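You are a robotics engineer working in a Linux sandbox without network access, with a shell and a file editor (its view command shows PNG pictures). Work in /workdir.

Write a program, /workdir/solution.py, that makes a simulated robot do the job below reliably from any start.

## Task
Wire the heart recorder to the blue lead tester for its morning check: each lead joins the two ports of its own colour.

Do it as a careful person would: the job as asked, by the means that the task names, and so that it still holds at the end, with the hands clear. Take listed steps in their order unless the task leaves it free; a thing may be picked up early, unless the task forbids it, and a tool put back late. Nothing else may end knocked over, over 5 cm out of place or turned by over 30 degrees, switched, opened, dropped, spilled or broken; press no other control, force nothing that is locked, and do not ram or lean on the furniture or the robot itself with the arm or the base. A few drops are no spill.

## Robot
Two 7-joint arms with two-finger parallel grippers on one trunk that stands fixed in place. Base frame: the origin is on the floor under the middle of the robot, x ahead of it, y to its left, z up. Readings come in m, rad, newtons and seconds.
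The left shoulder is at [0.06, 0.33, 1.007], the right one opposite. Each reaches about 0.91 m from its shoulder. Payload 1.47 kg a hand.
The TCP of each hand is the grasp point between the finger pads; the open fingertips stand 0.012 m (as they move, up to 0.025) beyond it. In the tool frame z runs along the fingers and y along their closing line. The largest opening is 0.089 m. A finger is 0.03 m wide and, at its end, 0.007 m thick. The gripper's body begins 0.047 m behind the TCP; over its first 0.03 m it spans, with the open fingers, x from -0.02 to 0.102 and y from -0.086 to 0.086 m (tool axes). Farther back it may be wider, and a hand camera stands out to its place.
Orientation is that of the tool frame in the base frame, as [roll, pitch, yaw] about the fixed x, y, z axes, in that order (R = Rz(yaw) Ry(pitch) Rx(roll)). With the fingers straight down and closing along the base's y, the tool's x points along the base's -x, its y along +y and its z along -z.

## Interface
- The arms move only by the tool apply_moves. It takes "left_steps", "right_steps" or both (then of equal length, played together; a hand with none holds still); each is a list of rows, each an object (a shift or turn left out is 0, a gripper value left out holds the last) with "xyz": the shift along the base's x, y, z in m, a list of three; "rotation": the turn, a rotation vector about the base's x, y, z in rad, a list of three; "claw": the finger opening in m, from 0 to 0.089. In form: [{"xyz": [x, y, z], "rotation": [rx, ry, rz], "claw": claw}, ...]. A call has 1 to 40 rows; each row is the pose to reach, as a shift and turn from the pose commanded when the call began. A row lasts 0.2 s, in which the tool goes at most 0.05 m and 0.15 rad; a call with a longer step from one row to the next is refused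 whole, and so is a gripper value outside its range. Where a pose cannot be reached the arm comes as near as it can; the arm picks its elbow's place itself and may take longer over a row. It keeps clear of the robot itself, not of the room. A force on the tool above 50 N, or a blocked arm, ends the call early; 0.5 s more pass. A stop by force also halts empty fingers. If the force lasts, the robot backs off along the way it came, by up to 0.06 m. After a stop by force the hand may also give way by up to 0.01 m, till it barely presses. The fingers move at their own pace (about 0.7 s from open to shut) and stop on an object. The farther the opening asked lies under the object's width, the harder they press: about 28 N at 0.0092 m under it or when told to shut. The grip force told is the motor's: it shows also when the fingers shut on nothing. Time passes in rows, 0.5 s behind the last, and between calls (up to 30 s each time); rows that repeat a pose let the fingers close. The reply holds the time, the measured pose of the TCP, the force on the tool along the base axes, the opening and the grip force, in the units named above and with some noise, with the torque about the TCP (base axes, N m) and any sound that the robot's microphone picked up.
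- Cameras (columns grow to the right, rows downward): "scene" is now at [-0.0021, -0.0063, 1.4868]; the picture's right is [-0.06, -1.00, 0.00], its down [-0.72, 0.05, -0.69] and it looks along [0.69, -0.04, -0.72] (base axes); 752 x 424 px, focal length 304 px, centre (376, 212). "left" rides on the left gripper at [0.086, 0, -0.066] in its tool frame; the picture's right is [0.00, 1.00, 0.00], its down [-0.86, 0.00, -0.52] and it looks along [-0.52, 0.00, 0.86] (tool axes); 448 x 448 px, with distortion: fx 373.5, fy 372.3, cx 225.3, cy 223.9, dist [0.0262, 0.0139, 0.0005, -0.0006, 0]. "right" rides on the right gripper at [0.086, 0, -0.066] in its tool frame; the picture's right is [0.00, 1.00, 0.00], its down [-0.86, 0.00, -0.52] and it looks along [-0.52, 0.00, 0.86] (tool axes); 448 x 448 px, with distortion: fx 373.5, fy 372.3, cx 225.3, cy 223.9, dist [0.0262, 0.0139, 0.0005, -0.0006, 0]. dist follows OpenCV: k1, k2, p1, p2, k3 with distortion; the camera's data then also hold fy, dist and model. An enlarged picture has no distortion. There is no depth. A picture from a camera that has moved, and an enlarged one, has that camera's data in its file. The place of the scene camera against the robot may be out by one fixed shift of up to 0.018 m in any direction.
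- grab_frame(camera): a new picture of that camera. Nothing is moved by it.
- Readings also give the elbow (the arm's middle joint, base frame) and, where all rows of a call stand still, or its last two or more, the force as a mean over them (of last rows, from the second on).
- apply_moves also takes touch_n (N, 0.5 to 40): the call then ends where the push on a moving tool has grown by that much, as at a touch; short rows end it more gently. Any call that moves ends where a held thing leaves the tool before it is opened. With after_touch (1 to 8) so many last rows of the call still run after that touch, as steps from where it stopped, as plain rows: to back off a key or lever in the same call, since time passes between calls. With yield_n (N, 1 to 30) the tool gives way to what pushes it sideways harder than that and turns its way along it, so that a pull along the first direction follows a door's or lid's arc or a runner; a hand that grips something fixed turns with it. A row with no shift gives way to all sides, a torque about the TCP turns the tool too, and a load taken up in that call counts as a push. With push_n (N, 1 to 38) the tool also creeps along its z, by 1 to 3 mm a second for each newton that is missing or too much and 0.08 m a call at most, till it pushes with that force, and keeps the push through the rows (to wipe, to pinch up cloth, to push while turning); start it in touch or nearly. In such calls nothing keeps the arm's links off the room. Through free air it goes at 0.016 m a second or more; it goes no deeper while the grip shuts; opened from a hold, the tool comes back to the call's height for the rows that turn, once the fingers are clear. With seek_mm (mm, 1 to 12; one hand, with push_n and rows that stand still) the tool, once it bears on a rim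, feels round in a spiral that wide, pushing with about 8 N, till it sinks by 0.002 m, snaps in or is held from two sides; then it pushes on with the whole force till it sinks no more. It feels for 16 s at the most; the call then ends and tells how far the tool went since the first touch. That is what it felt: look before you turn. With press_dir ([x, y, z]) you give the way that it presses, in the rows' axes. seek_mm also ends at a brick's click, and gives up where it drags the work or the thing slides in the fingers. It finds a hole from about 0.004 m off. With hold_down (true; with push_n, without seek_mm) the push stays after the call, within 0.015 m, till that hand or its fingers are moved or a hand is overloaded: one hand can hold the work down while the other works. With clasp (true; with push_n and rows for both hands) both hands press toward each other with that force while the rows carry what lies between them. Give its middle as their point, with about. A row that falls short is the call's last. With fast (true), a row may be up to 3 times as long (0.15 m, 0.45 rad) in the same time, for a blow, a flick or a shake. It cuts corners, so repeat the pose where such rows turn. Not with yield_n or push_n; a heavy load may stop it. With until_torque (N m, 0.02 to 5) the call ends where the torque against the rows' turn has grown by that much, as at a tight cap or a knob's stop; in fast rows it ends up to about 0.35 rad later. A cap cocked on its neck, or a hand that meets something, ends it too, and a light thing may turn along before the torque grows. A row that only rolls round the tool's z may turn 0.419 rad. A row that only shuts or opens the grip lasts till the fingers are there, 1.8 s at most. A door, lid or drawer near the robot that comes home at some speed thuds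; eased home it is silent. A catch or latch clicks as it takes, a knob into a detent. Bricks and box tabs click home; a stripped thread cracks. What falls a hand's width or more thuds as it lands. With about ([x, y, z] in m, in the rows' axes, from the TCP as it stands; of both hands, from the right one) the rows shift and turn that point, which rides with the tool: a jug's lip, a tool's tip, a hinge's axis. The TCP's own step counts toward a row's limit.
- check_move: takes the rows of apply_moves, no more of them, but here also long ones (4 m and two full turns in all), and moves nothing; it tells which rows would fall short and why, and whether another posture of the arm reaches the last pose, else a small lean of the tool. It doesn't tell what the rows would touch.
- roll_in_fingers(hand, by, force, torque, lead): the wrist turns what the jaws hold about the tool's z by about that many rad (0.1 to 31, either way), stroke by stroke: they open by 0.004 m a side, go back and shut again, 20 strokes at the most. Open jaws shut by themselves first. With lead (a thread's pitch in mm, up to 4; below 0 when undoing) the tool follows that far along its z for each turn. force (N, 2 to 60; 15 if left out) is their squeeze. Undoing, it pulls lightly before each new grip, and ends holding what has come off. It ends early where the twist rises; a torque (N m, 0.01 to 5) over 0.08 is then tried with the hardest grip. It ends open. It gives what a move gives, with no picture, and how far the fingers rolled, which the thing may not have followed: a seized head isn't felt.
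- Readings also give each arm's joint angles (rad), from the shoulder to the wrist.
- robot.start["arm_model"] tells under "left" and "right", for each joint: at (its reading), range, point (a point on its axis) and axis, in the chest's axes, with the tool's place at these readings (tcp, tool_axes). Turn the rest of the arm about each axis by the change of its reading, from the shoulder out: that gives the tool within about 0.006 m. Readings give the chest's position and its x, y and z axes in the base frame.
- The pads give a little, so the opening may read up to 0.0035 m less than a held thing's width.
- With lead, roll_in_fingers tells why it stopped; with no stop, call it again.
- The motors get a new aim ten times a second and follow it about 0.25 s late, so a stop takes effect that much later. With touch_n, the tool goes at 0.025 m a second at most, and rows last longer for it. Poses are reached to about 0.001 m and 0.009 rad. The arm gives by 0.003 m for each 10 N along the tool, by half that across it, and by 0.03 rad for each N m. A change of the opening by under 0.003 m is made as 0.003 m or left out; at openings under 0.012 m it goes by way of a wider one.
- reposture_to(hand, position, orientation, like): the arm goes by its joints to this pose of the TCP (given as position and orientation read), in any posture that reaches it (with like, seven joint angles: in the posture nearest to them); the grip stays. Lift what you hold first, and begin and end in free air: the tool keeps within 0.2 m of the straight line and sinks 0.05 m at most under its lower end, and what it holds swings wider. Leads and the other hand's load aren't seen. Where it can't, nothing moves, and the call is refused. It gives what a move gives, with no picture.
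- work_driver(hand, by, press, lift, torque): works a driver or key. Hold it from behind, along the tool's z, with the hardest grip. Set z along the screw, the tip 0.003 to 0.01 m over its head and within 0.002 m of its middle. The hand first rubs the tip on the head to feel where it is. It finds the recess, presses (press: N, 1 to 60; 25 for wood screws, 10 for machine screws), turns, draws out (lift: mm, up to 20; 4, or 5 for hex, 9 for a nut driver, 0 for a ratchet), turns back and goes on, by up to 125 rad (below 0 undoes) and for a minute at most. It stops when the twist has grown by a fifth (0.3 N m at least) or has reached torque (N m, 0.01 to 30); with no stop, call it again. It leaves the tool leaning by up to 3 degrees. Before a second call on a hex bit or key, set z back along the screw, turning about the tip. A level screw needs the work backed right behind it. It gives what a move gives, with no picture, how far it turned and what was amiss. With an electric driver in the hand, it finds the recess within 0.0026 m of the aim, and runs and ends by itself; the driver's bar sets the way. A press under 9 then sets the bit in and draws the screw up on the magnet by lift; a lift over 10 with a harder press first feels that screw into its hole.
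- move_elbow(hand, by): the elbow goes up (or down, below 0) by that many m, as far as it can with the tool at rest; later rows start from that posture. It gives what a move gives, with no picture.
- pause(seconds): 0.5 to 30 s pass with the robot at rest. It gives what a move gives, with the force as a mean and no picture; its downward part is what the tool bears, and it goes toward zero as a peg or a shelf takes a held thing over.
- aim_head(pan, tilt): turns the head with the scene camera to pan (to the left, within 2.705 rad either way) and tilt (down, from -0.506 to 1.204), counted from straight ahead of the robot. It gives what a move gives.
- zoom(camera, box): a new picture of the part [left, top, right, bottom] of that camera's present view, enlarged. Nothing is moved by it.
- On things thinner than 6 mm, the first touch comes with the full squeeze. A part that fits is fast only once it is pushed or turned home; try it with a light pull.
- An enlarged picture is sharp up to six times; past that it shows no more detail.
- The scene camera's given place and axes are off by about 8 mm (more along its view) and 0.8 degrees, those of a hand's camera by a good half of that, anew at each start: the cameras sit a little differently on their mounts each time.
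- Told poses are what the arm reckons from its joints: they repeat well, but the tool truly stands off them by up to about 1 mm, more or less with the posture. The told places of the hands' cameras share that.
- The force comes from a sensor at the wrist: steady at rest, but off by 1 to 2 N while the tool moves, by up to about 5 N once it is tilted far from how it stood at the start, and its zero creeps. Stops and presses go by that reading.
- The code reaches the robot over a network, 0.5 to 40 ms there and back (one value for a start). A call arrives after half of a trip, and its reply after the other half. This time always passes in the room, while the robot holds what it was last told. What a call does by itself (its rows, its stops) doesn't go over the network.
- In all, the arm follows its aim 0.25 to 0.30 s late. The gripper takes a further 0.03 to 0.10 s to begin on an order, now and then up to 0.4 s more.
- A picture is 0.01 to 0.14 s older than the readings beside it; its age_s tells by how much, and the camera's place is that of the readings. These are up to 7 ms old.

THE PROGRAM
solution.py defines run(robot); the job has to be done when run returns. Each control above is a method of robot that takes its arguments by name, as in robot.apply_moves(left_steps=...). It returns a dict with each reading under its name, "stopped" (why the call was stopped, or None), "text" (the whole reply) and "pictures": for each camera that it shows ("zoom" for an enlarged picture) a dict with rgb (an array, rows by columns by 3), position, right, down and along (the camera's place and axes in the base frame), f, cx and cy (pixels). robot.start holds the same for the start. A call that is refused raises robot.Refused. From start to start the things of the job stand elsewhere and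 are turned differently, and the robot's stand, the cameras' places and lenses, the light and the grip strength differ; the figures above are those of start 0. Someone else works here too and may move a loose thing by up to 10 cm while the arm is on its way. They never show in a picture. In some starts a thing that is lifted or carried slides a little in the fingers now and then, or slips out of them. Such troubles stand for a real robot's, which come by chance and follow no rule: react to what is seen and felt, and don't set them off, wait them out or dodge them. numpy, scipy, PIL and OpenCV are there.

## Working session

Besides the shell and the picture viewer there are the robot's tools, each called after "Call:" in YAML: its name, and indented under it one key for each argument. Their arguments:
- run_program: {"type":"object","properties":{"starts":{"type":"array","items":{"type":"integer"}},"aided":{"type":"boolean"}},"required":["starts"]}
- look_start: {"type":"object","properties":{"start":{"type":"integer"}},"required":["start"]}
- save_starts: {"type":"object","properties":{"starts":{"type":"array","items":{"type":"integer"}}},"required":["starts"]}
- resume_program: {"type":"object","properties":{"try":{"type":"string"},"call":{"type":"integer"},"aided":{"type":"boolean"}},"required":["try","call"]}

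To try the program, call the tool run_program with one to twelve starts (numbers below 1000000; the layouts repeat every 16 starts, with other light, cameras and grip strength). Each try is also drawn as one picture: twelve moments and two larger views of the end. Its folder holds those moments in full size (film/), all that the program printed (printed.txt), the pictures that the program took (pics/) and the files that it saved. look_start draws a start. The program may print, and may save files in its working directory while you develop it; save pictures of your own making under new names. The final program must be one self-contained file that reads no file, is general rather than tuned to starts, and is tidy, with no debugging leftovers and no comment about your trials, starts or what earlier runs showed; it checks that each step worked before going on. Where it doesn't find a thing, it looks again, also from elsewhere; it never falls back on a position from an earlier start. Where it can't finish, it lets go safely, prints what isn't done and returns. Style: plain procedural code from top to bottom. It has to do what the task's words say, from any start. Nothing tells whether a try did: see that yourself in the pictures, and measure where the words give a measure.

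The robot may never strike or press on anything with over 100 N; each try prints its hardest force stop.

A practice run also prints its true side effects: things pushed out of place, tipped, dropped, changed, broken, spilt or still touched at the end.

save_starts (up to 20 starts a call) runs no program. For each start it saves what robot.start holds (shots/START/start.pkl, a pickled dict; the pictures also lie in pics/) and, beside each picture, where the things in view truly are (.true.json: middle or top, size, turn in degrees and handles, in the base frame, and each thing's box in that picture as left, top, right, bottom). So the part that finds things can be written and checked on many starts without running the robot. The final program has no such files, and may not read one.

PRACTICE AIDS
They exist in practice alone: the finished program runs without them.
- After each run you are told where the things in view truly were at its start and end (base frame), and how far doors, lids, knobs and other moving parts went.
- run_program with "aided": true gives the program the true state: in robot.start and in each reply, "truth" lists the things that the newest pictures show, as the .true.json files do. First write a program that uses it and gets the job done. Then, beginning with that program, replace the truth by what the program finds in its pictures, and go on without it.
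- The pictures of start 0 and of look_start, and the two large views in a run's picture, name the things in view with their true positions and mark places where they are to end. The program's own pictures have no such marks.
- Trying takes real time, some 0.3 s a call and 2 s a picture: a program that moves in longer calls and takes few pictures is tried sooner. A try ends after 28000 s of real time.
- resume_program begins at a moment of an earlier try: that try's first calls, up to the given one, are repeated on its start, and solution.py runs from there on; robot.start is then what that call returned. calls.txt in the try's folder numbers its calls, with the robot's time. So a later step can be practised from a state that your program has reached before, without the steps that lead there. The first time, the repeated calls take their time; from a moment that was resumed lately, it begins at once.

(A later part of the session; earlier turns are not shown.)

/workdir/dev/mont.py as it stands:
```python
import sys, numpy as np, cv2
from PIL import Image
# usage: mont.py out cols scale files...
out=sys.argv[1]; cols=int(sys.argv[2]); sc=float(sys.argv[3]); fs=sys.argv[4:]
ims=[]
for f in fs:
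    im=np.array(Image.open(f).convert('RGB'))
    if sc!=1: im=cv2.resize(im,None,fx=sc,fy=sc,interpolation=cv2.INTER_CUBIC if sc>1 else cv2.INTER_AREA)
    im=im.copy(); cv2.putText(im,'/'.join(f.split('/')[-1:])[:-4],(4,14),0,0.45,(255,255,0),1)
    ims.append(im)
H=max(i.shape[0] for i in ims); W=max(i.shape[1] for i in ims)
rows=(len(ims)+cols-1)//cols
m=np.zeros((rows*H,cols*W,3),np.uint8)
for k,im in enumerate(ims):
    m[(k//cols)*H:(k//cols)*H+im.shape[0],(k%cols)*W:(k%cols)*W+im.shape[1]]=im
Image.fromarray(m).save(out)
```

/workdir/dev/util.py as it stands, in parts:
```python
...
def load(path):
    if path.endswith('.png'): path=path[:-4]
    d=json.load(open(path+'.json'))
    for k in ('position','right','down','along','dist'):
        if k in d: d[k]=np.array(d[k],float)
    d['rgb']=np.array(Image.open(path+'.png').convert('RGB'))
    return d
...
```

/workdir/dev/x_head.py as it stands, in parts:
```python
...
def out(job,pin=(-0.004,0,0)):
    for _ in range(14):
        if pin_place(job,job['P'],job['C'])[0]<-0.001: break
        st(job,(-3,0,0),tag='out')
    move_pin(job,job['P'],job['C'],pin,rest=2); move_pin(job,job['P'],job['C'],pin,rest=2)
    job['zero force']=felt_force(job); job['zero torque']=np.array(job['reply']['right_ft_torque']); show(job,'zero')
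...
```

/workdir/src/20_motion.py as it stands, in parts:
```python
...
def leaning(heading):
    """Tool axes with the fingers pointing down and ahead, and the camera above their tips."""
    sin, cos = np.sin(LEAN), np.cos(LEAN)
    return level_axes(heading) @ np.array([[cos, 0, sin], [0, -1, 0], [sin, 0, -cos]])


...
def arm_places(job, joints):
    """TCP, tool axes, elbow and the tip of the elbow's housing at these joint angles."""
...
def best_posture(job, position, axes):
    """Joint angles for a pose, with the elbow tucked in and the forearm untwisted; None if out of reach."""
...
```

View /workdir/dev/a.png

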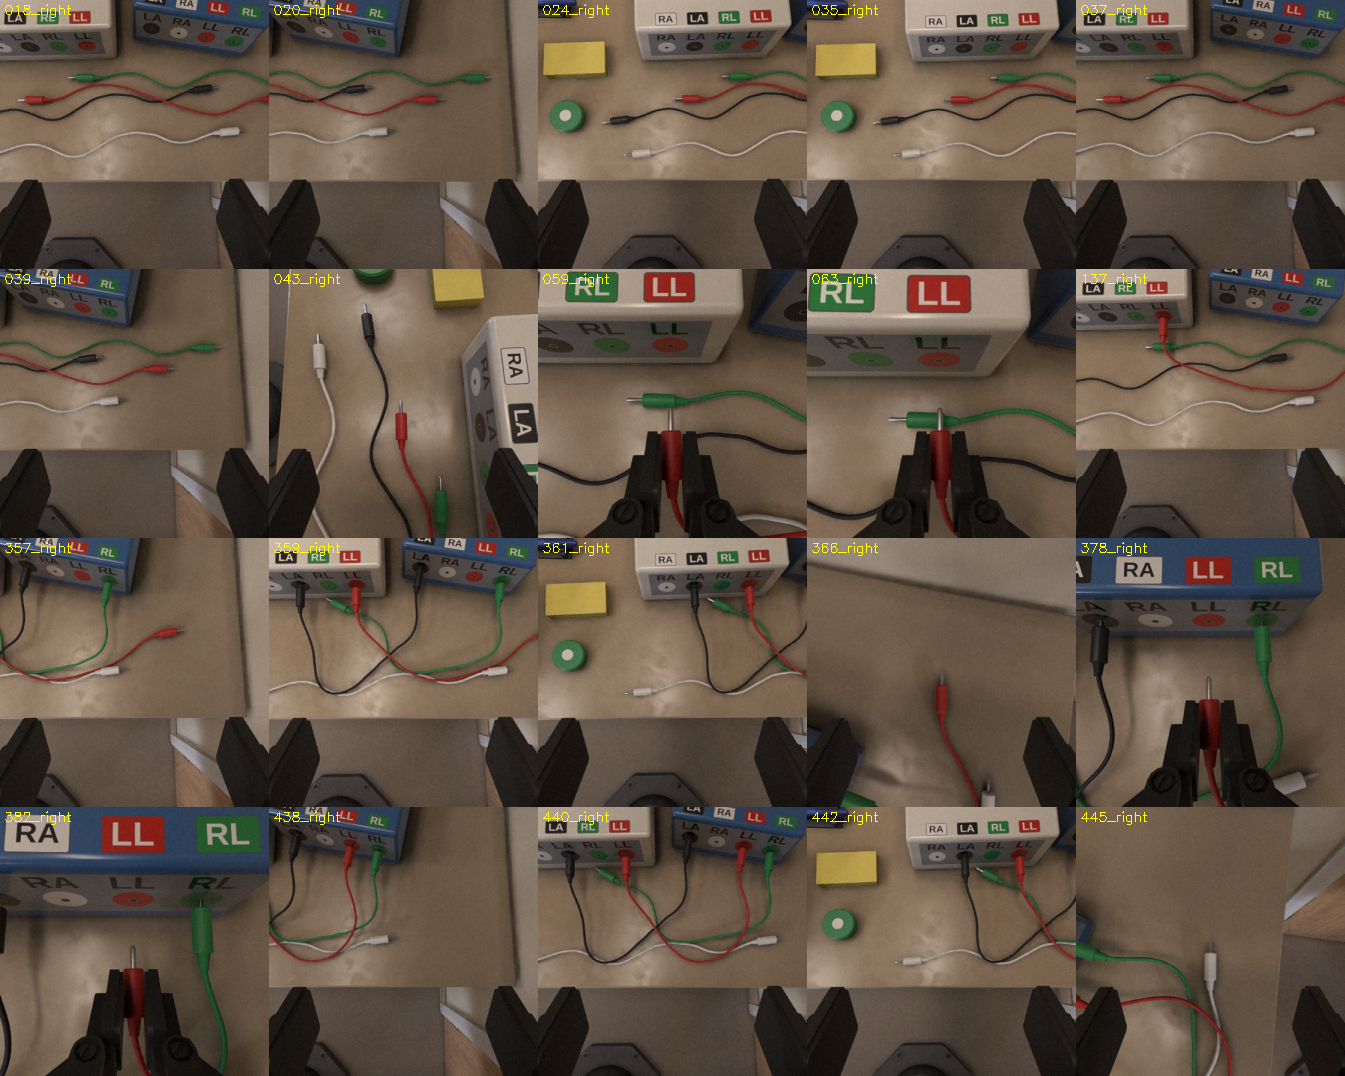

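```bash
cd /workdir; grep -n "#356" runs/015_start3/log.txt | head -1; awk '/> wire_plug #356/,/> wire_plug #376/' runs/015_start3/log.txt | grep -v TRUTH | cut -c1-420; grep -n "reposture" runs/015_start3/calls.txt | awk -F: '$1>415 && $1<440' | cut -c1-260; head -5 runs/015_start3/calls.txt | cut -c1-200;  python3 -c "
import pickle; j=pickle.load(open('runs/015_start3/job.pkl','rb')); print(j['right bound'], j['panels'])"
```

```text
286:> wire_plug #356 t=524.9
> wire_plug #356 t=524.9
  > look_closely {colour:black, middle:[0.6747, -0.2754, 0.7464], heading:-1.0199, score:0.6872} #356 t=524.9
    pic 359
  < look_closely {colour:black, middle:[0.6745, -0.2765, 0.7464], heading:-1.0362, score:0.7712}
  > take_plug {position:[0.6649, -0.2681, 0.7691], heading:-0.1985, opening:0.0516, backwards:False, clutter:0.0178, cost:5.2353} #359 t=530.5
    = touch_down 0.7411 d=0.0007
  < take_plug firm
    hang 0.0259 gap 0.0116
  > plug_in #366 t=543.6
    > face_port #366 t=543.6
      > carry [0.6187, -0.1343, 0.8083] -0.0437 #366 t=543.6
      < carry False
    < face_port False
  < plug_in False
  > let_go #367 t=545.0
  < let_go None
< wire_plug None
> survey #369 t=547.1
  !! #372 reposture_to [0.53, -0.2479, 0.8967] [0.4, 0.1, 0.2] 0.0887 stopped (right hand): the arm was blocked (forearm on something outside); the commanded pose is now the measured one ['the right forearm leant on something, up to 40 N']
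  pic 374
  pic 376
< survey 2
= loose_plugs [{colour:red, middle:[0.6333, -0.2787, 0.7464], heading:-1.3312, score:0.7432}, {colour:black, middle:[0.6787, -0.2737, 0.7464], heading:-0.7125, score:0.5090}]
= next_plug [{colour:black, middle:[0.6787, -0.2737, 0.7464], heading:-0.7125, score:0.5090}, False]
> wire_plug #376 t=560.0
425:425 626.7 s reposture_to
426:426 630.0 s reposture_to
428:428 631.8 s reposture_to
430:430 633.6 s reposture_to
431:431 637.2 s reposture_to
433:433 641.4 s reposture_to
434:434 643.0 s reposture_to
436:436 644.0 s reposture_to
1 2.1 s apply_moves
2 6.0 s reposture_to
3 6.1 s grab_frame
4 7.8 s reposture_to
5 7.8 s grab_frame
-0.4 [{'score': np.float32(0.9088015), 'middle': array([0.69035063, 0.02445308, 0.78239698]), 'heading': np.float64(-0.05417882061815914), 'order': ('white', 'black', 'green', 'red'), 'plugged': ['green', 'red', 'white'], 'name': 'recorder', 'size': array([0.24 , 0.21 , 0.085])}, {'score': np.float32(0.8203543), 'middle': array([ 0.70872822, -0.20194623,  0.78239698]), 'heading': np.float64(-0.031456723046274844), 'order': ('black', 'white', 'red', 'green'), 'plugged': ['white', 'black', 'red', 'green'], 'name': 'tester', 'size': array([0.14 , 0.186, 0.085])}]
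```

View /workdir/runs/015_start3/film.png

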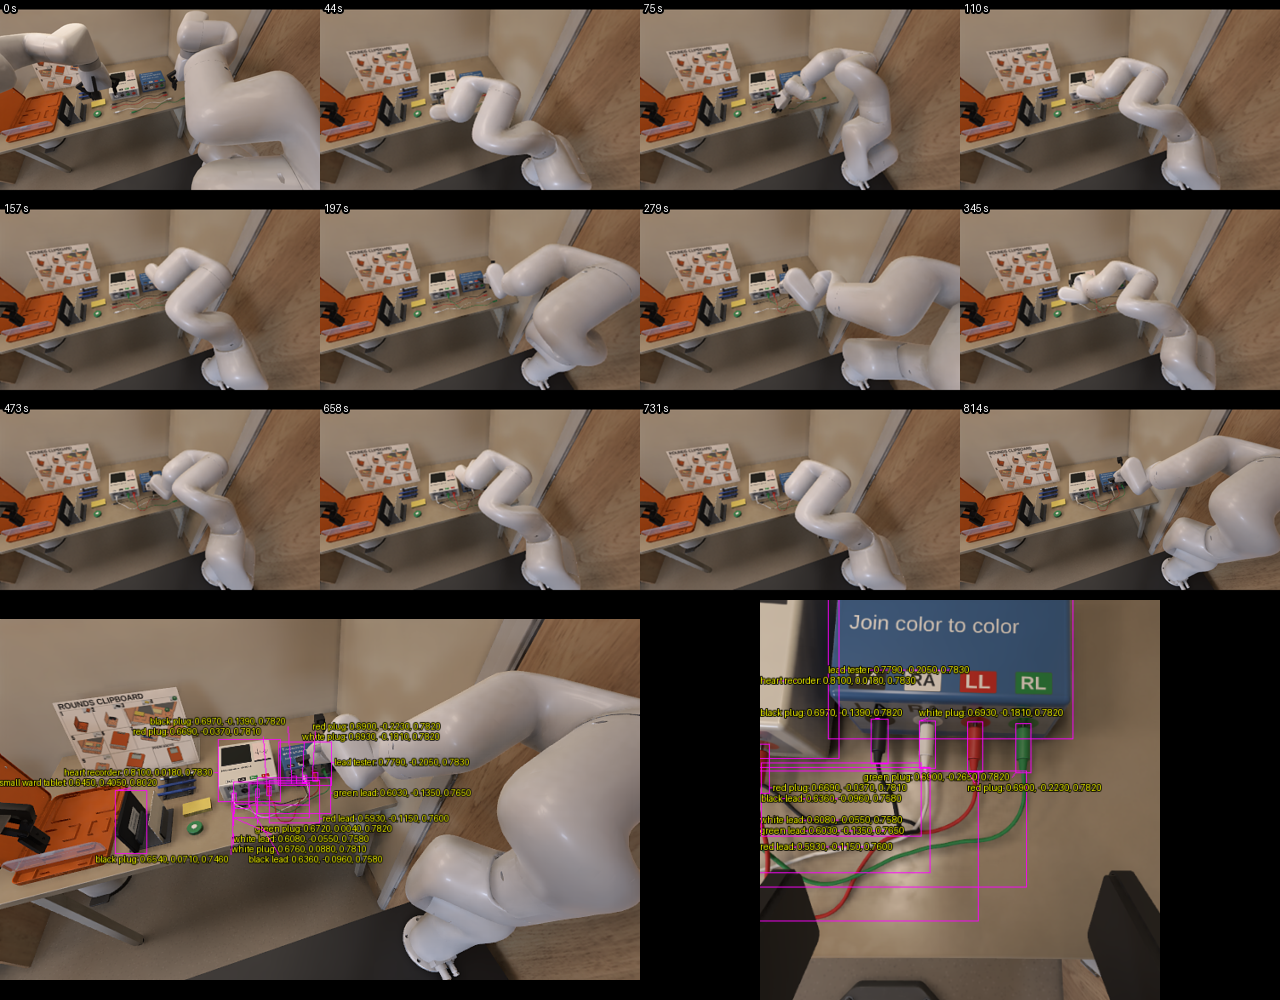

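```bash
cd /workdir; cat dev/lab.py | head -60; ls shots | tr '\n' ' '; ls shots/3 shots/3/pics
```

```text
import sys,pickle,glob,time,types,numpy as np,cv2
exec(''.join(open(f).read() for f in sorted(glob.glob('/workdir/src/[1-7]*.py'))),globals())
from PIL import Image
np.set_printoptions(precision=4,suppress=True,linewidth=220)
def save(name,im): Image.fromarray(np.clip(np.nan_to_num(im),0,255).astype(np.uint8)).save('/workdir/dev/'+name)
def logs(pat='01[23]_start*'):
    for d in sorted(glob.glob('/workdir/runs/'+pat)):
        yield d.split('/')[-1],pickle.load(open(d+'/log.pkl','rb'))
def true_panels(L):
    T={}
    for e in L:
        for t in e['truth'] or []:
            if t['name'] in('heart recorder','lead tester'):
                yaw=np.radians((t['yaw']+45)%90-45); f=np.array(t['centre'])-level_axes(yaw)[:,0]*(0.12 if 'rec' in t['name'] else 0.07); f[2]=0.782
                T[t['name']]=(f,yaw)
    return [T['heart recorder'],T['lead tester']]
0 1 10 11 12 13 14 15 2 3 4 5 6 7 8 9 shots/3:
pics
start.pkl

shots/3/pics:
000_left.json
000_left.png
000_left.true.json
000_right.json
000_right.png
000_right.true.json
000_scene.json
000_scene.png
000_scene.true.json
```

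```bash
cd /workdir; python3 - <<'EOF'
import pickle,numpy as np
np.set_printoptions(precision=3,suppress=True,linewidth=150)
s=pickle.load(open('shots/3/start.pkl','rb'))
m=s['arm_model']['right']
for k in ('at','range','point','axis','tcp','tool_axes'): print(k,np.array(m[k]))
EOF
python3 dev/mont.py dev/a.png 3 0.62 shots/{0,1,2,3,4,5,6,7,8}/pics/*scene.png
```

```text
at [-0.992 -0.863  0.77   2.19   0.558  1.639  2.751]
range [[-3.054  3.054]
 [-2.025  2.059]
 [-3.054  3.054]
 [-0.052  3.159]
 [-3.054  3.054]
 [-1.658  3.107]
 [-3.054  3.054]]
point [[ 0.06  -0.33   0.   ]
 [ 0.06  -0.33   0.   ]
 [-0.062 -0.144  0.191]
 [-0.018 -0.144  0.219]
 [ 0.31  -0.234  0.308]
 [ 0.31  -0.234  0.308]
 [ 0.38  -0.262  0.21 ]]
axis [[ 0.     0.     1.   ]
 [ 0.837  0.547  0.   ]
 [-0.416  0.636  0.65 ]
 [ 0.353  0.772 -0.529]
 [ 0.924 -0.377  0.067]
 [ 0.378  0.926 -0.001]
 [-0.002 -0.    -1.   ]]
tcp [ 0.38  -0.263  0.061]
tool_axes [[-1.    -0.003  0.002]
 [-0.003  1.    -0.   ]
 [-0.002 -0.    -1.   ]]
```

View /workdir/dev/a.png

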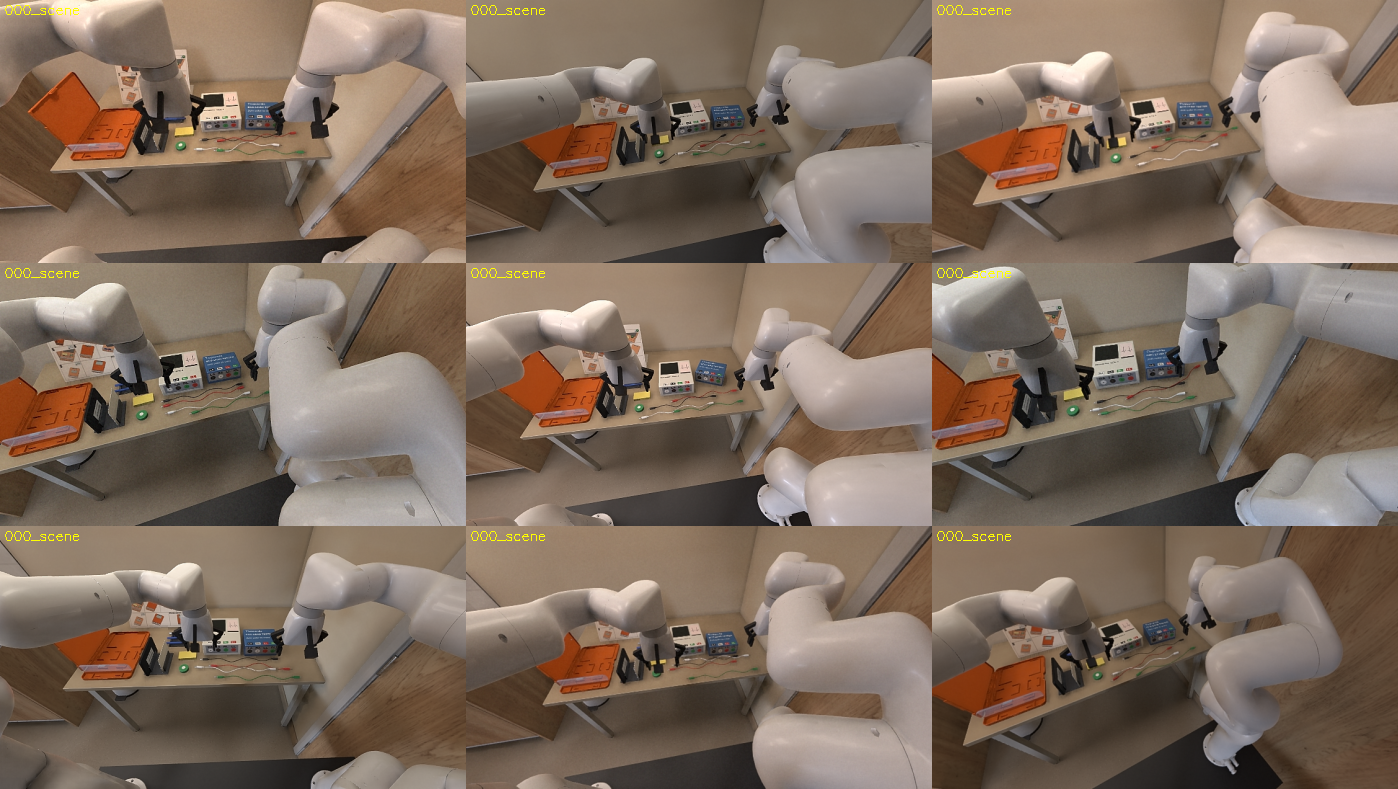

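```bash
cd /workdir; cat > dev/p1.py <<'EOF'
exec(open('/workdir/dev/lab.py').read())
s=pickle.load(open('shots/3/start.pkl','rb'))
job={'robot':types.SimpleNamespace(start=s),'reply':s,'right bound':-0.40}
def pts(job,joints):
    model=job["robot"].start["arm_model"]["right"]
    turns = Rotation.from_rotvec(np.array(model["axis"]) * (joints - model["at"])[:, None]).as_matrix()
    axes, origin = np.array(job["reply"]["chest axes"]).T, np.array(job["reply"]["chest position"]); out=[]
    for n,(point, turn) in enumerate(zip(np.array(model["point"]), turns)):
        out.append((origin+axes@point,axes@model['axis'][n]))
        origin = origin + axes @ (point - turn @ point); axes = axes @ turn
    return out
if __name__=='__main__':
  a=np.array([0.665,-0.268,0.87]); b=np.array([0.48,-0.299,0.99])
  J=[]
  for p,h in ((a,-0.2),((a+b)/2,-0.1),(b,0),(np.array([0.48,-0.109,0.99]),0)):
    j=best_posture(job,p,leaning(h)); J.append(j); print(p,j)
    if j is not None: P=pts(job,j); print('   elbow',P[3][0],P[3][1],'wrist',P[5][0],P[5][1],'housing',arm_places(job,j)[3])
EOF
python3 dev/p1.py; grep -h "REFUSED\|!!" runs/01[2-5]*/log.txt | cut -c1-260; grep -l leant runs/*/printed.txt runs/*/*.txt 2>/dev/null
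```

```text
[ 0.665 -0.268  0.87 ] [ 0.8422  0.4542 -0.7238  2.2285  0.0023 -0.0799  0.4672]
   elbow [ 0.1949 -0.2308  1.2532] [-0.1625  0.943  -0.2906] wrist [ 0.4518 -0.2598  1.0154] [-0.1607  0.9436 -0.2894] housing [ 0.2152 -0.3487  1.2895]
[ 0.5725 -0.2835  0.93  ] [ 2.0052  0.1937 -1.8698  2.5656  0.0678 -0.0426  0.2263]
   elbow [ 0.0879 -0.2714  1.2976] [-0.1271  0.9747 -0.184 ] wrist [ 0.3565 -0.2791  1.0714] [-0.0737  0.9868 -0.1441] housing [ 0.1038 -0.3932  1.3206]
[ 0.48  -0.299  0.99 ] [-0.236  -0.5893  0.3987  2.7857  0.4588  0.2333 -0.2314]
   elbow [-0.0547 -0.2814  1.2776] [-0.0979  0.9716 -0.2157] wrist [ 0.2647 -0.2817  1.1315] [0.1758 0.9733 0.1475] housing [-0.0425 -0.4028  1.3046]
[ 0.48  -0.109  0.99 ] [-0.311  -0.4819  0.869   2.5664 -0.0533  0.301   0.657 ]
   elbow [-0.0287 -0.2594  1.2825] [-0.4464  0.8219 -0.3539] wrist [ 0.2753 -0.1555  1.1404] [-0.4678  0.7919 -0.3925] housing [ 0.0271 -0.3621  1.3267]
  !! #25 apply_moves [0.5799, -0.1215, 0.769] [0.3, 0.3, 0.1] 0.0122 stopped in row 13 (right hand): the force on the tool changed by as much as was asked; the commanded pose now lies on the row's line, as far along as the tool got []
    !! #42 apply_moves [0.5836, -0.2273, 0.7691] [0.0, 0.1, 0.7] 0.0189 stopped in row 13 (right hand): the force on the tool changed by as much as was asked; the commanded pose now lies on the row's line, as far along as the tool got []
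      !! #55 apply_moves [0.6499, -0.16, 0.806] [-0.3, 0.5, 0.0] 0.0125 stopped in row 11 (right hand): the force on the tool changed by as much as was asked; the commanded pose now lies on the row's line, as far along as the tool got []
    !! #104 apply_moves [0.5776, 0.129, 0.769] [0.0, -0.1, 0.8] 0.0189 stopped in row 14 (right hand): the force on the tool changed by as much as was asked; the commanded pose now lies on the row's line, as far along as the tool got []
      !! #117 apply_moves [0.6532, 0.096, 0.8053] [-0.4, 0.2, 0.2] 0.0125 stopped in row 12 (right hand): the force on the tool changed by as much as was asked; the commanded pose now lies on the row's line, as far along as the tool got []
    !! #171 apply_moves [0.543, 0.0277, 0.769] [0.0, 0.1, 0.5] 0.0189 stopped in row 13 (right hand): the force on the tool changed by as much as was asked; the commanded pose now lies on the row's line, as far along as the tool got []
      !! #184 apply_moves [0.6549, 0.011, 0.8055] [-0.2, 0.0, -0.1] 0.0125 stopped in row 12 (right hand): the force on the tool changed by as much as was asked; the commanded pose now lies on the row's line, as far along as the tool got []
    !! #233 apply_moves [0.5306, -0.3038, 0.7692] [0.6, 0.2, 0.4] 0.0189 stopped in row 13 (right hand): the force on the tool changed by as much as was asked; the commanded pose now lies on the row's line, as far along as the tool got []
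      !! #246 apply_moves [0.6436, -0.2423, 0.8055] [0.2, 0.0, -0.3] 0.0125 stopped in row 11 (right hand): the force on the tool changed by as much as was asked; the commanded pose now lies on the row's line, as far along as the tool got []
    !! #290 reposture_to [0.6392, -0.3364, 0.8405] [0.1, 0.0, 0.2] 0.089 stopped (right hand): the arm was blocked (hand on something outside); the commanded pose is now the measured one ['the right wrist leant on something, up to 26 N']
    !! REFUSED apply_moves 0.097 is not a number from 0 to 0.089
      !! #68 apply_moves [0.6853, -0.3583, 0.8053] [-7.1, 1.2, 1.1] 0.0124 None ['heard: snap']
  !! #372 reposture_to [0.53, -0.2479, 0.8967] [0.4, 0.1, 0.2] 0.0887 stopped (right hand): the arm was blocked (forearm on something outside); the commanded pose is now the measured one ['the right forearm leant on something, up to 40 N']
runs/011_start3/printed.txt
runs/011_start3/printed.txt
runs/014_start0/log.txt
runs/015_start3/log.txt
```

```bash
cd /workdir; cat > dev/p2.py <<'EOF'
__name__='x'; exec(open('/workdir/dev/p1.py').read())
a=np.array([2.0052,0.1937,-1.8698,2.5656,0.0678,-0.0426,0.2263]); b=np.array([-0.236,-0.5893,0.3987,2.7857,0.4588,0.2333,-0.2314])
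for t in np.linspace(0,1,11):
    j=a+t*(b-a); tcp,tool,el,ho=arm_places(job,j); P=pts(job,j); print('%.1f'%t,tcp,el,ho,P[5][0])
import json
for n in range(16):
    s=pickle.load(open('shots/%d/start.pkl'%n,'rb')); job={'robot':types.SimpleNamespace(start=s),'reply':s}
    j=np.array(s['right_joint angles']); tcp,tool,el,ho=arm_places(job,j)
    T=[t for f in glob.glob('shots/%d/pics/*.true.json'%n) for t in (lambda d:d if isinstance(d,list) else d.get('things',d))(json.load(open(f)))]
    te=[t['centre'] for t in T if t['name']=='lead tester']
    print(n,np.round(j,2),'tcp',tcp.round(2),'elbow',el.round(2),'housing',ho.round(2),te[:1])
EOF
python3 dev/p2.py; grep -h -m2 leant runs/011_start3/printed.txt | cut -c1-300
```

```text
0.0 [ 0.5725 -0.2835  0.93  ] [ 0.0879 -0.2714  1.2976] [ 0.1038 -0.3932  1.3206] [ 0.3565 -0.2791  1.0714]
0.1 [ 0.5545 -0.284   0.8884] [ 0.1047 -0.2897  1.2986] [ 0.1217 -0.4127  1.313 ] [ 0.3545 -0.284   1.0518]
0.2 [ 0.5374 -0.2782  0.8651] [ 0.1119 -0.3117  1.2996] [ 0.1294 -0.4354  1.3042] [ 0.35   -0.2875  1.0425]
0.3 [ 0.5241 -0.2693  0.8597] [ 0.1089 -0.3341  1.3007] [ 0.1267 -0.4578  1.2959] [ 0.3439 -0.2903  1.0434]
0.4 [ 0.5154 -0.261   0.8696] [ 0.096  -0.3537  1.3016] [ 0.1145 -0.4767  1.2894] [ 0.3364 -0.2929  1.0529]
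0.5 [ 0.51   -0.2561  0.8907] [ 0.0747 -0.3673  1.3021] [ 0.0943 -0.4896  1.2856] [ 0.3271 -0.2955  1.0687]
0.6 [ 0.5059 -0.256   0.9181] [ 0.0472 -0.372   1.3015] [ 0.0679 -0.4942  1.2849] [ 0.3156 -0.2976  1.0876]
0.7 [ 0.5012 -0.2607  0.9464] [ 0.0166 -0.3661  1.2994] [ 0.0378 -0.4887  1.2874] [ 0.302  -0.2979  1.1064]
0.8 [ 0.4951 -0.2696  0.9704] [-0.0132 -0.3486  1.2951] [ 0.0069 -0.4719  1.2922] [ 0.2876 -0.2954  1.1218]
0.9 [ 0.4879 -0.2821  0.9859] [-0.0383 -0.3197  1.288 ] [-0.0212 -0.4431  1.2984] [ 0.2743 -0.2896  1.1309]
1.0 [ 0.48  -0.299  0.99 ] [-0.0547 -0.2814  1.2776] [-0.0425 -0.4028  1.3046] [ 0.2647 -0.2817  1.1315]
0 [ 0.44 -0.52  0.02  2.13  0.01  1.53 -2.68] tcp [ 0.35 -0.19  1.1 ] elbow [-0.03 -0.37  1.29] housing [ 0.02 -0.48  1.29] []
1 [-1.21 -0.42  0.93  2.11  0.34  1.3   2.73] tcp [ 0.47 -0.38  1.02] elbow [ 0.07 -0.23  1.29] housing [ 0.03 -0.34  1.33] []
2 [-1.   -0.7   0.62  2.13  0.39  1.61  2.66] tcp [ 0.38 -0.35  1.1 ] elbow [ 0.   -0.18  1.26] housing [-0.05 -0.28  1.31] []
3 [-0.99 -0.86  0.77  2.19  0.56  1.64  2.75] tcp [ 0.38 -0.26  1.07] elbow [-0.02 -0.14  1.23] housing [-0.06 -0.24  1.29] []
4 [-0.85 -0.56  0.73  2.21  0.37  1.38  2.88] tcp [ 0.42 -0.3   1.04] elbow [ 0.01 -0.21  1.28] housing [-0.02 -0.33  1.32] []
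5 [ 0.5  -0.4  -0.16  2.18 -0.06  1.36 -2.78] tcp [ 0.41 -0.22  1.05] elbow [ 0.   -0.37  1.3 ] housing [ 0.05 -0.49  1.29] [[0.761, -0.214, 0.782]]
6 [ 0.5  -0.39 -0.15  2.15 -0.06  1.38 -2.78] tcp [ 0.41 -0.22  1.06] elbow [ 0.01 -0.37  1.3 ] housing [ 0.05 -0.48  1.29] []
7 [-1.13 -0.7   0.76  2.08  0.46  1.61  2.66] tcp [ 0.41 -0.33  1.09] elbow [ 0.02 -0.17  1.26] housing [-0.03 -0.27  1.31] []
8 [-1.36 -0.37  0.94  2.06  0.3   1.32  2.61] tcp [ 0.46 -0.44  1.03] elbow [ 0.09 -0.25  1.29] housing [ 0.03 -0.35  1.33] []
9 [-1.07 -0.47  0.72  2.06  0.31  1.45  2.7 ] tcp [ 0.44 -0.39  1.07] elbow [ 0.04 -0.23  1.29] housing [-0.   -0.34  1.32] []
10 [ 1.36 -0.71 -0.71  2.   -0.44  1.7  -2.42] tcp [ 0.39 -0.25  1.12] elbow [ 0.06 -0.5   1.25] housing [ 0.14 -0.58  1.2 ] []
11 [-1.37 -0.36  0.96  2.03  0.3   1.34  2.63] tcp [ 0.47 -0.44  1.04] elbow [ 0.09 -0.25  1.29] housing [ 0.04 -0.36  1.33] []
12 [ 0.53 -0.47 -0.02  2.13 -0.01  1.48 -2.62] tcp [ 0.36 -0.16  1.09] elbow [-0.01 -0.37  1.29] housing [ 0.05 -0.48  1.29] []
13 [ 0.36 -0.5  -0.1   2.22 -0.05  1.41 -2.87] tcp [ 0.39 -0.26  1.07] elbow [-0.03 -0.37  1.29] housing [ 0.01 -0.49  1.28] []
14 [ 0.61 -0.34 -0.22  2.17 -0.08  1.31 -2.72] tcp [ 0.42 -0.2   1.04] elbow [ 0.03 -0.37  1.3 ] housing [ 0.07 -0.48  1.29] []
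15 [ 0.74 -0.31 -0.32  2.21 -0.1   1.24 -2.68] tcp [ 0.42 -0.19  1.01] elbow [ 0.04 -0.37  1.3 ] housing [ 0.09 -0.48  1.29] [[0.781, -0.201, 0.782]]
     ['the right forearm leant on something, up to 51 N', 'stops so far: 1', 'stopped in row 1 (right hand): the arm was blocked (forearm on something outside); the commanded pose is now the measured one']
     ['the right forearm leant on something, up to 11 N', 'stops so far: 1']
```

```bash
cd /workdir && ls && cat build.sh && wc -l src/*.py && cat src/10_head.py src/20_motion.py src/30_camera.py
```

```text
__pycache__
build.sh
dev
pics
runs
shots
solution.py
src
start0
#!/bin/sh
cd /workdir; if [ "$1" = final ]; then cat src/*.py > solution.py; else cat src/*.py dev/tail.py > solution.py; fi
python3 -m py_compile solution.py && wc -l solution.py
   61 src/10_head.py
  114 src/20_motion.py
   79 src/30_camera.py
  119 src/40_panels.py
  128 src/50_plugs.py
  176 src/60_grasp.py
  142 src/70_insert.py
   84 src/80_run.py
  903 total
"""Wire the heart recorder to the lead tester: each lead joins the two ports of its own colour.

The right hand does the work. It leans back so that its camera looks straight down on the plug
that it holds. Lengths are in m, forces in N and angles in rad; `job` is a dict with the robot,
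its last reply and what has been found so far.
"""
import itertools

import cv2
import numpy as np
from scipy.optimize import least_squares
from scipy.spatial.transform import Rotation

UP = np.array([0.0, 0.0, 1.0])
COLOURS = ("red", "green", "black", "white")
# What tells each colour from its surroundings, as weights on the logarithms of red, green and blue.
TINTS = np.array([[2.5, -2.5, 0], [-2.5, 2.5, 0], [-1.2, -1.2, -1.2], [1.2, 1.2, 1.2]], np.float32).T

# The bench and the two devices. The bench's height is only where the search begins; it is measured.
USUAL_BENCH = 0.74
RECORDER_SIZE = np.array([0.24, 0.21, 0.085])
TESTER_SIZE = np.array([0.14, 0.186, 0.085])
PORT_HEIGHT = 0.042
PORT_PITCH = 0.042
DISC_RADIUS = 0.013

# A plug, measured along its axis from the middle of its body.
PLUG_RADIUS = 0.006
PLUG_WIDTHS = (0.0110, 0.0137)
BODY_END = 0.014
PIN_TIP = 0.028
# Patches that its colour fills and leaves bare from above: rear, front, right and left edge in mm.
PLUG_FILLS = ((-14, 14, 2, 6), (-14, 14, -6, -2), (9, 14, -5, 5), (-14, -9, -5, 5), (-30, -14, -2, 2))
PLUG_LEAVES = ((-14, 14, 6, 10), (-14, 14, -10, -6), (14, 20, 2.5, 7), (14, 20, -7, -2.5),
               (-22, -14, 4, 8), (-22, -14, -8, -4), (29, 35, -3, 3))

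# A push that doesn't shove the tester along, and the twist under which a tight pin still goes in with it.
PUSH = 11.5
TWIST = np.radians(18)

# The hand at its lean.
LEAN = np.radians(40)
WIDE_OPEN = 0.089
WRIST_BACK = 0.28
TWISTS = np.radians(np.arange(-48, 49, 8))
SAFE_HEIGHT = 0.13
FINGER_DROP = 0.0287
GRIP_AHEAD = 0.0054
BODY_AHEAD = 0.014
FINGERTIP = np.array([0.0150, 0, 0.0239])
# The force that grows on a blocked hand for each m that it is told to go: ahead, to the left and up.
STIFFNESS = np.array([[2400, 400, -800], [200, 1100, -100], [-700, -200, 1400]])
# Its cross-sections: place along the tool's z, lowest x and half of the width with shut fingers.
HAND_SECTIONS = np.array([(-0.125, -0.057, 0.052), (-0.086, -0.057, 0.052), (-0.080, -0.020, 0.052), (-0.043, -0.020, 0.052),
                          (-0.035, -0.016, 0.031), (-0.021, -0.016, 0.018), (0.014, -0.016, 0.014), (0.025, -0.016, 0.007)])


# Where the hand looks down from, counted from the bench between the two rows of ports.
NEAR_STATIONS = ((-0.21, 0.17, 0.25), (-0.21, -0.02, 0.25), (-0.21, -0.21, 0.25))
FAR_STATIONS = ((-0.27, 0.08, 0.22), (-0.27, -0.12, 0.22), (-0.15, 0.30, 0.25), (-0.12, 0.08, 0.22), (-0.12, -0.12, 0.22),
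                (-0.15, -0.28, 0.25))

# ---------------------------------------------------------------- moving the arm

def level_axes(heading):
    """Columns: ahead along the heading, to its left, up."""
    return Rotation.from_euler("z", heading).as_matrix()


def leaning(heading):
    """Tool axes with the fingers pointing down and ahead, and the camera above their tips."""
    sin, cos = np.sin(LEAN), np.cos(LEAN)
    return level_axes(heading) @ np.array([[cos, 0, sin], [0, -1, 0], [sin, 0, -cos]])


def tool_pose(job):
    reply = job["reply"]
    return np.array(reply["right_position"]), Rotation.from_euler("xyz", reply["right_orientation"]).as_matrix()


def arm_places(job, joints):
    """TCP, tool axes, elbow and the tip of the elbow's housing at these joint angles."""
    model = job["robot"].start["arm_model"]["right"]
    turns = Rotation.from_rotvec(np.array(model["axis"]) * (joints - model["at"])[:, None]).as_matrix()
    axes, origin = np.array(job["reply"]["chest axes"]).T, np.array(job["reply"]["chest position"])
    for number, (point, turn) in enumerate(zip(np.array(model["point"]), turns)):
        if number == 3:
            elbow = origin + axes @ point
            housing = elbow - 0.125 * axes @ model["axis"][3]
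        origin = origin + axes @ (point - turn @ point)
        axes = axes @ turn
    return origin + axes @ model["tcp"], axes @ np.array(model["tool_axes"]).T, elbow, housing


def best_posture(job, position, axes):
    """Joint angles for a pose, with the elbow tucked in and the forearm untwisted; None if out of reach."""
    def misfit(joints):
        tcp, tool, elbow, housing = arm_places(job, joints)
        return np.r_[1000 * (tcp - position), 300 * Rotation.from_matrix(tool @ axes.T).as_rotvec(),
                     60 * max(0, job["right bound"] - min(housing[1], elbow[1] - 0.06)), 60 * max(0, elbow[1] + 0.16),
                     0.5 * joints[2], 1.5 * joints[4], 10 * max(0, abs(joints[6]) - 2.7)]

    if (position - WRIST_BACK * axes[:, 2])[1] - 0.06 < job["right bound"]:
        return None
    low, high = np.array(job["robot"].start["arm_model"]["right"]["range"]).T
    bearing = np.arctan2(position[1] + 0.33, position[0] - 0.06)
    twist = (bearing - np.arctan2(axes[1, 0], axes[0, 0]) + np.pi) % (2 * np.pi) - np.pi
    low[4], high[4] = -1.3, 1.3
    seed = np.clip([bearing + 0.3, 0.5, -0.4, 2.0, 0, 0.3, twist], low + 0.05, high - 0.05)
    fit = least_squares(misfit, seed, bounds=(low + 0.02, high - 0.02), xtol=1e-4, ftol=1e-4, max_nfev=80)
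    return fit.x if np.linalg.norm(fit.fun[:6]) < 1 and fit.cost < 6 else None


def swing(job, position, axes):
    """Go to a pose in free air by the joints, so that the elbow stays tucked in. Tells if it went."""
    joints = best_posture(job, position, axes)
    if joints is None:
        return False
    try:
        job["reply"] = job["robot"].reposture_to(
            hand="right", position=position.tolist(), like=joints.tolist(),
            orientation=Rotation.from_matrix(axes).as_euler("xyz").tolist())
    except job["robot"].Refused:
        return False
    return not job["reply"]["stopped"]


def travel(job, position, heading, hop=0.2):
    """Go to a leaning pose in hops that keep near the straight line. Tells if it got there."""
    here, tool = tool_pose(job)
    start = np.arctan2(tool[1, 0], tool[0, 0])
    count = int(np.ceil(max(np.linalg.norm(position - here), 0.12 * abs(heading - start), 0.001) / hop))
    if best_posture(job, position, leaning(heading)) is None:
        return False
    for part in np.arange(1, count + 1) / count:
        went = swing(job, here + part * (position - here), leaning(start + part * (heading - start)))
        if job["reply"]["stopped"]:
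            break
    return went


def play(job, rows, **options):
    """Move the right hand through these rows, listening for a snap. Tells if nothing stopped it."""
    job["reply"] = job["robot"].apply_moves(right_steps=rows, **options)
    job["snapped"] |= "snap" in job["reply"]["text"]
    return not job["reply"]["stopped"]


def nudge(job, shift, turn=(0, 0, 0), step=0.03, rest=0, claw=None, **options):
    """Shift and turn the tool along a straight line, in rows no longer than `step`."""
    count = int(np.clip(np.ceil(max(np.linalg.norm(shift) / step, np.linalg.norm(turn) / 0.12)), 1, 40 - rest))
    rows = []
    for part in np.minimum(np.arange(1, count + rest + 1) / count, 1):
        rows.append({"xyz": (part * np.array(shift)).tolist(), "rotation": (part * np.array(turn)).tolist()})
        if claw is not None:
            rows[-1]["claw"] = min(float(claw), WIDE_OPEN)
    return play(job, rows, **options)


def glide(job, position, axes, **options):
    """Go straight to a nearby pose. Tells if nothing stopped the hand."""
    here, tool = tool_pose(job)
    return nudge(job, position - here, Rotation.from_matrix(axes @ tool.T).as_rotvec(), **options)


def set_claw(job, opening):
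    nudge(job, (0, 0, 0), claw=opening)


def park_left_arm(job):
    shift = np.array([0.33, 0.38, 1.12]) - job["reply"]["left_position"]
    count = int(np.linalg.norm(shift) / 0.04) + 1
    job["reply"] = job["robot"].apply_moves(
        left_steps=[{"xyz": (shift * row / count).tolist()} for row in range(1, count + 1)])


# ---------------------------------------------------------------- the hand's camera

def view_from(picture):
    """A picture as logarithms of its colours, with its camera's data."""
    return {"log": np.log(picture["rgb"].astype(np.float32) + 6), "position": np.array(picture["position"]),
            "axes": np.array([picture["right"], picture["down"], picture["along"]]).T,
            "focal": np.array([picture["f"], picture.get("fy", picture["f"])]),
            "centre": np.array([picture["cx"], picture["cy"]]) - 0.5, "dist": picture.get("dist", np.zeros(5))}


def take_view(job, box=None):
    if box is None:
        return view_from(job["robot"].grab_frame(camera="right")["pictures"]["right"])
    return view_from(job["robot"].zoom(camera="right", box=box)["pictures"]["zoom"])


def project(mount, view, points):
    """Pixels of points. `mount` is how the camera sits off its told place: a shift and a turn in its axes."""
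    turn = Rotation.from_rotvec(mount[3:]).as_matrix()
    local = (points - view["position"] - view["axes"] @ mount[:3]) @ (view["axes"] @ turn)
    x, y = np.moveaxis(local[..., :2] / np.maximum(local[..., 2:], 1e-3), -1, 0)
    k1, k2, p1, p2, _ = view["dist"]
    square = np.minimum(x * x + y * y, 2)
    gain = 1 + square * (k1 + k2 * square) + 2 * (p1 * y + p2 * x)
    return np.stack([x * gain + p2 * square, y * gain + p1 * square], -1) * view["focal"] + view["centre"]


def colours_at(job, view, points):
    """Log colours seen at a 2-D array of points; NaN outside the picture."""
    pixels = project(job["mount"], view, points).astype(np.float32)
    return cv2.remap(view["log"], pixels, None, cv2.INTER_LINEAR, borderValue=(np.nan,) * 3)


def grid(origin, first, second):
    """The points origin + first[i] + second[j]."""
    return origin + first[:, None] + second[None, :]


def steps(direction, reach, step):
    """Evenly spaced shifts along a direction, to either side of zero."""
    count = round(reach / step)
    return np.outer(np.arange(-count, count + 1) * step, direction)


def outline_scores(job, view, centres, outline, margin):
    """For each place of a grid and each colour, up to 1: how well a patch of that colour has this outline.

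    The outline is a list of points from its centre, each with the direction out of the patch.
    """
    total = np.zeros(centres.shape[:2] + (len(COLOURS),), np.float32)
    for point, outward in outline:
        inner, outer = (colours_at(job, view, centres + point + way * margin * outward) for way in (-1, 1))
        total += np.tanh(np.nan_to_num(inner - outer) @ TINTS)
    return total / len(outline)


def fit_outline(job, view, centre, plane, reach, outline, colour):
    """Slide an outline in a plane onto a patch of that colour. Gives its centre and its score."""
    for reach, step, margin in ((reach, 0.001, 0.0018), (0.002, 0.00025, 0.001)):
        centres = grid(centre, steps(plane[0], reach, step), steps(plane[1], reach, step))
        scores = outline_scores(job, view, centres, outline, margin)[..., COLOURS.index(colour)]
        if scores.max() < 0.05:
            return centre, 0
        near = np.linalg.norm(centres - centres.reshape(-1, 3)[scores.argmax()], axis=-1) < 2 * margin
        weights = np.maximum(scores - 0.85 * scores.max(), 0) * near
        centre = np.tensordot(weights, centres, 2) / weights.sum()
    return centre, scores.max()


def fingertip_sighting(job, view):
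    """Where the tips of the shut fingers are, and the pixel at which they show."""
    position, tool = tool_pose(job)
    right, down, _ = view["axes"].T
    outline = [(side * 0.0065 * right + back * down, side * right) for side in (-1, 1) for back in (0.002, 0.003, 0.004)]
    outline += [(side * across * right, -down) for side in (-1, 1) for across in (0.003, 0.004, 0.005)]
    seen, _ = fit_outline(job, view, position + tool @ FINGERTIP, (right, down), 0.016, outline, "black")
    return view, position + tool @ FINGERTIP, project(job["mount"], view, seen)
```

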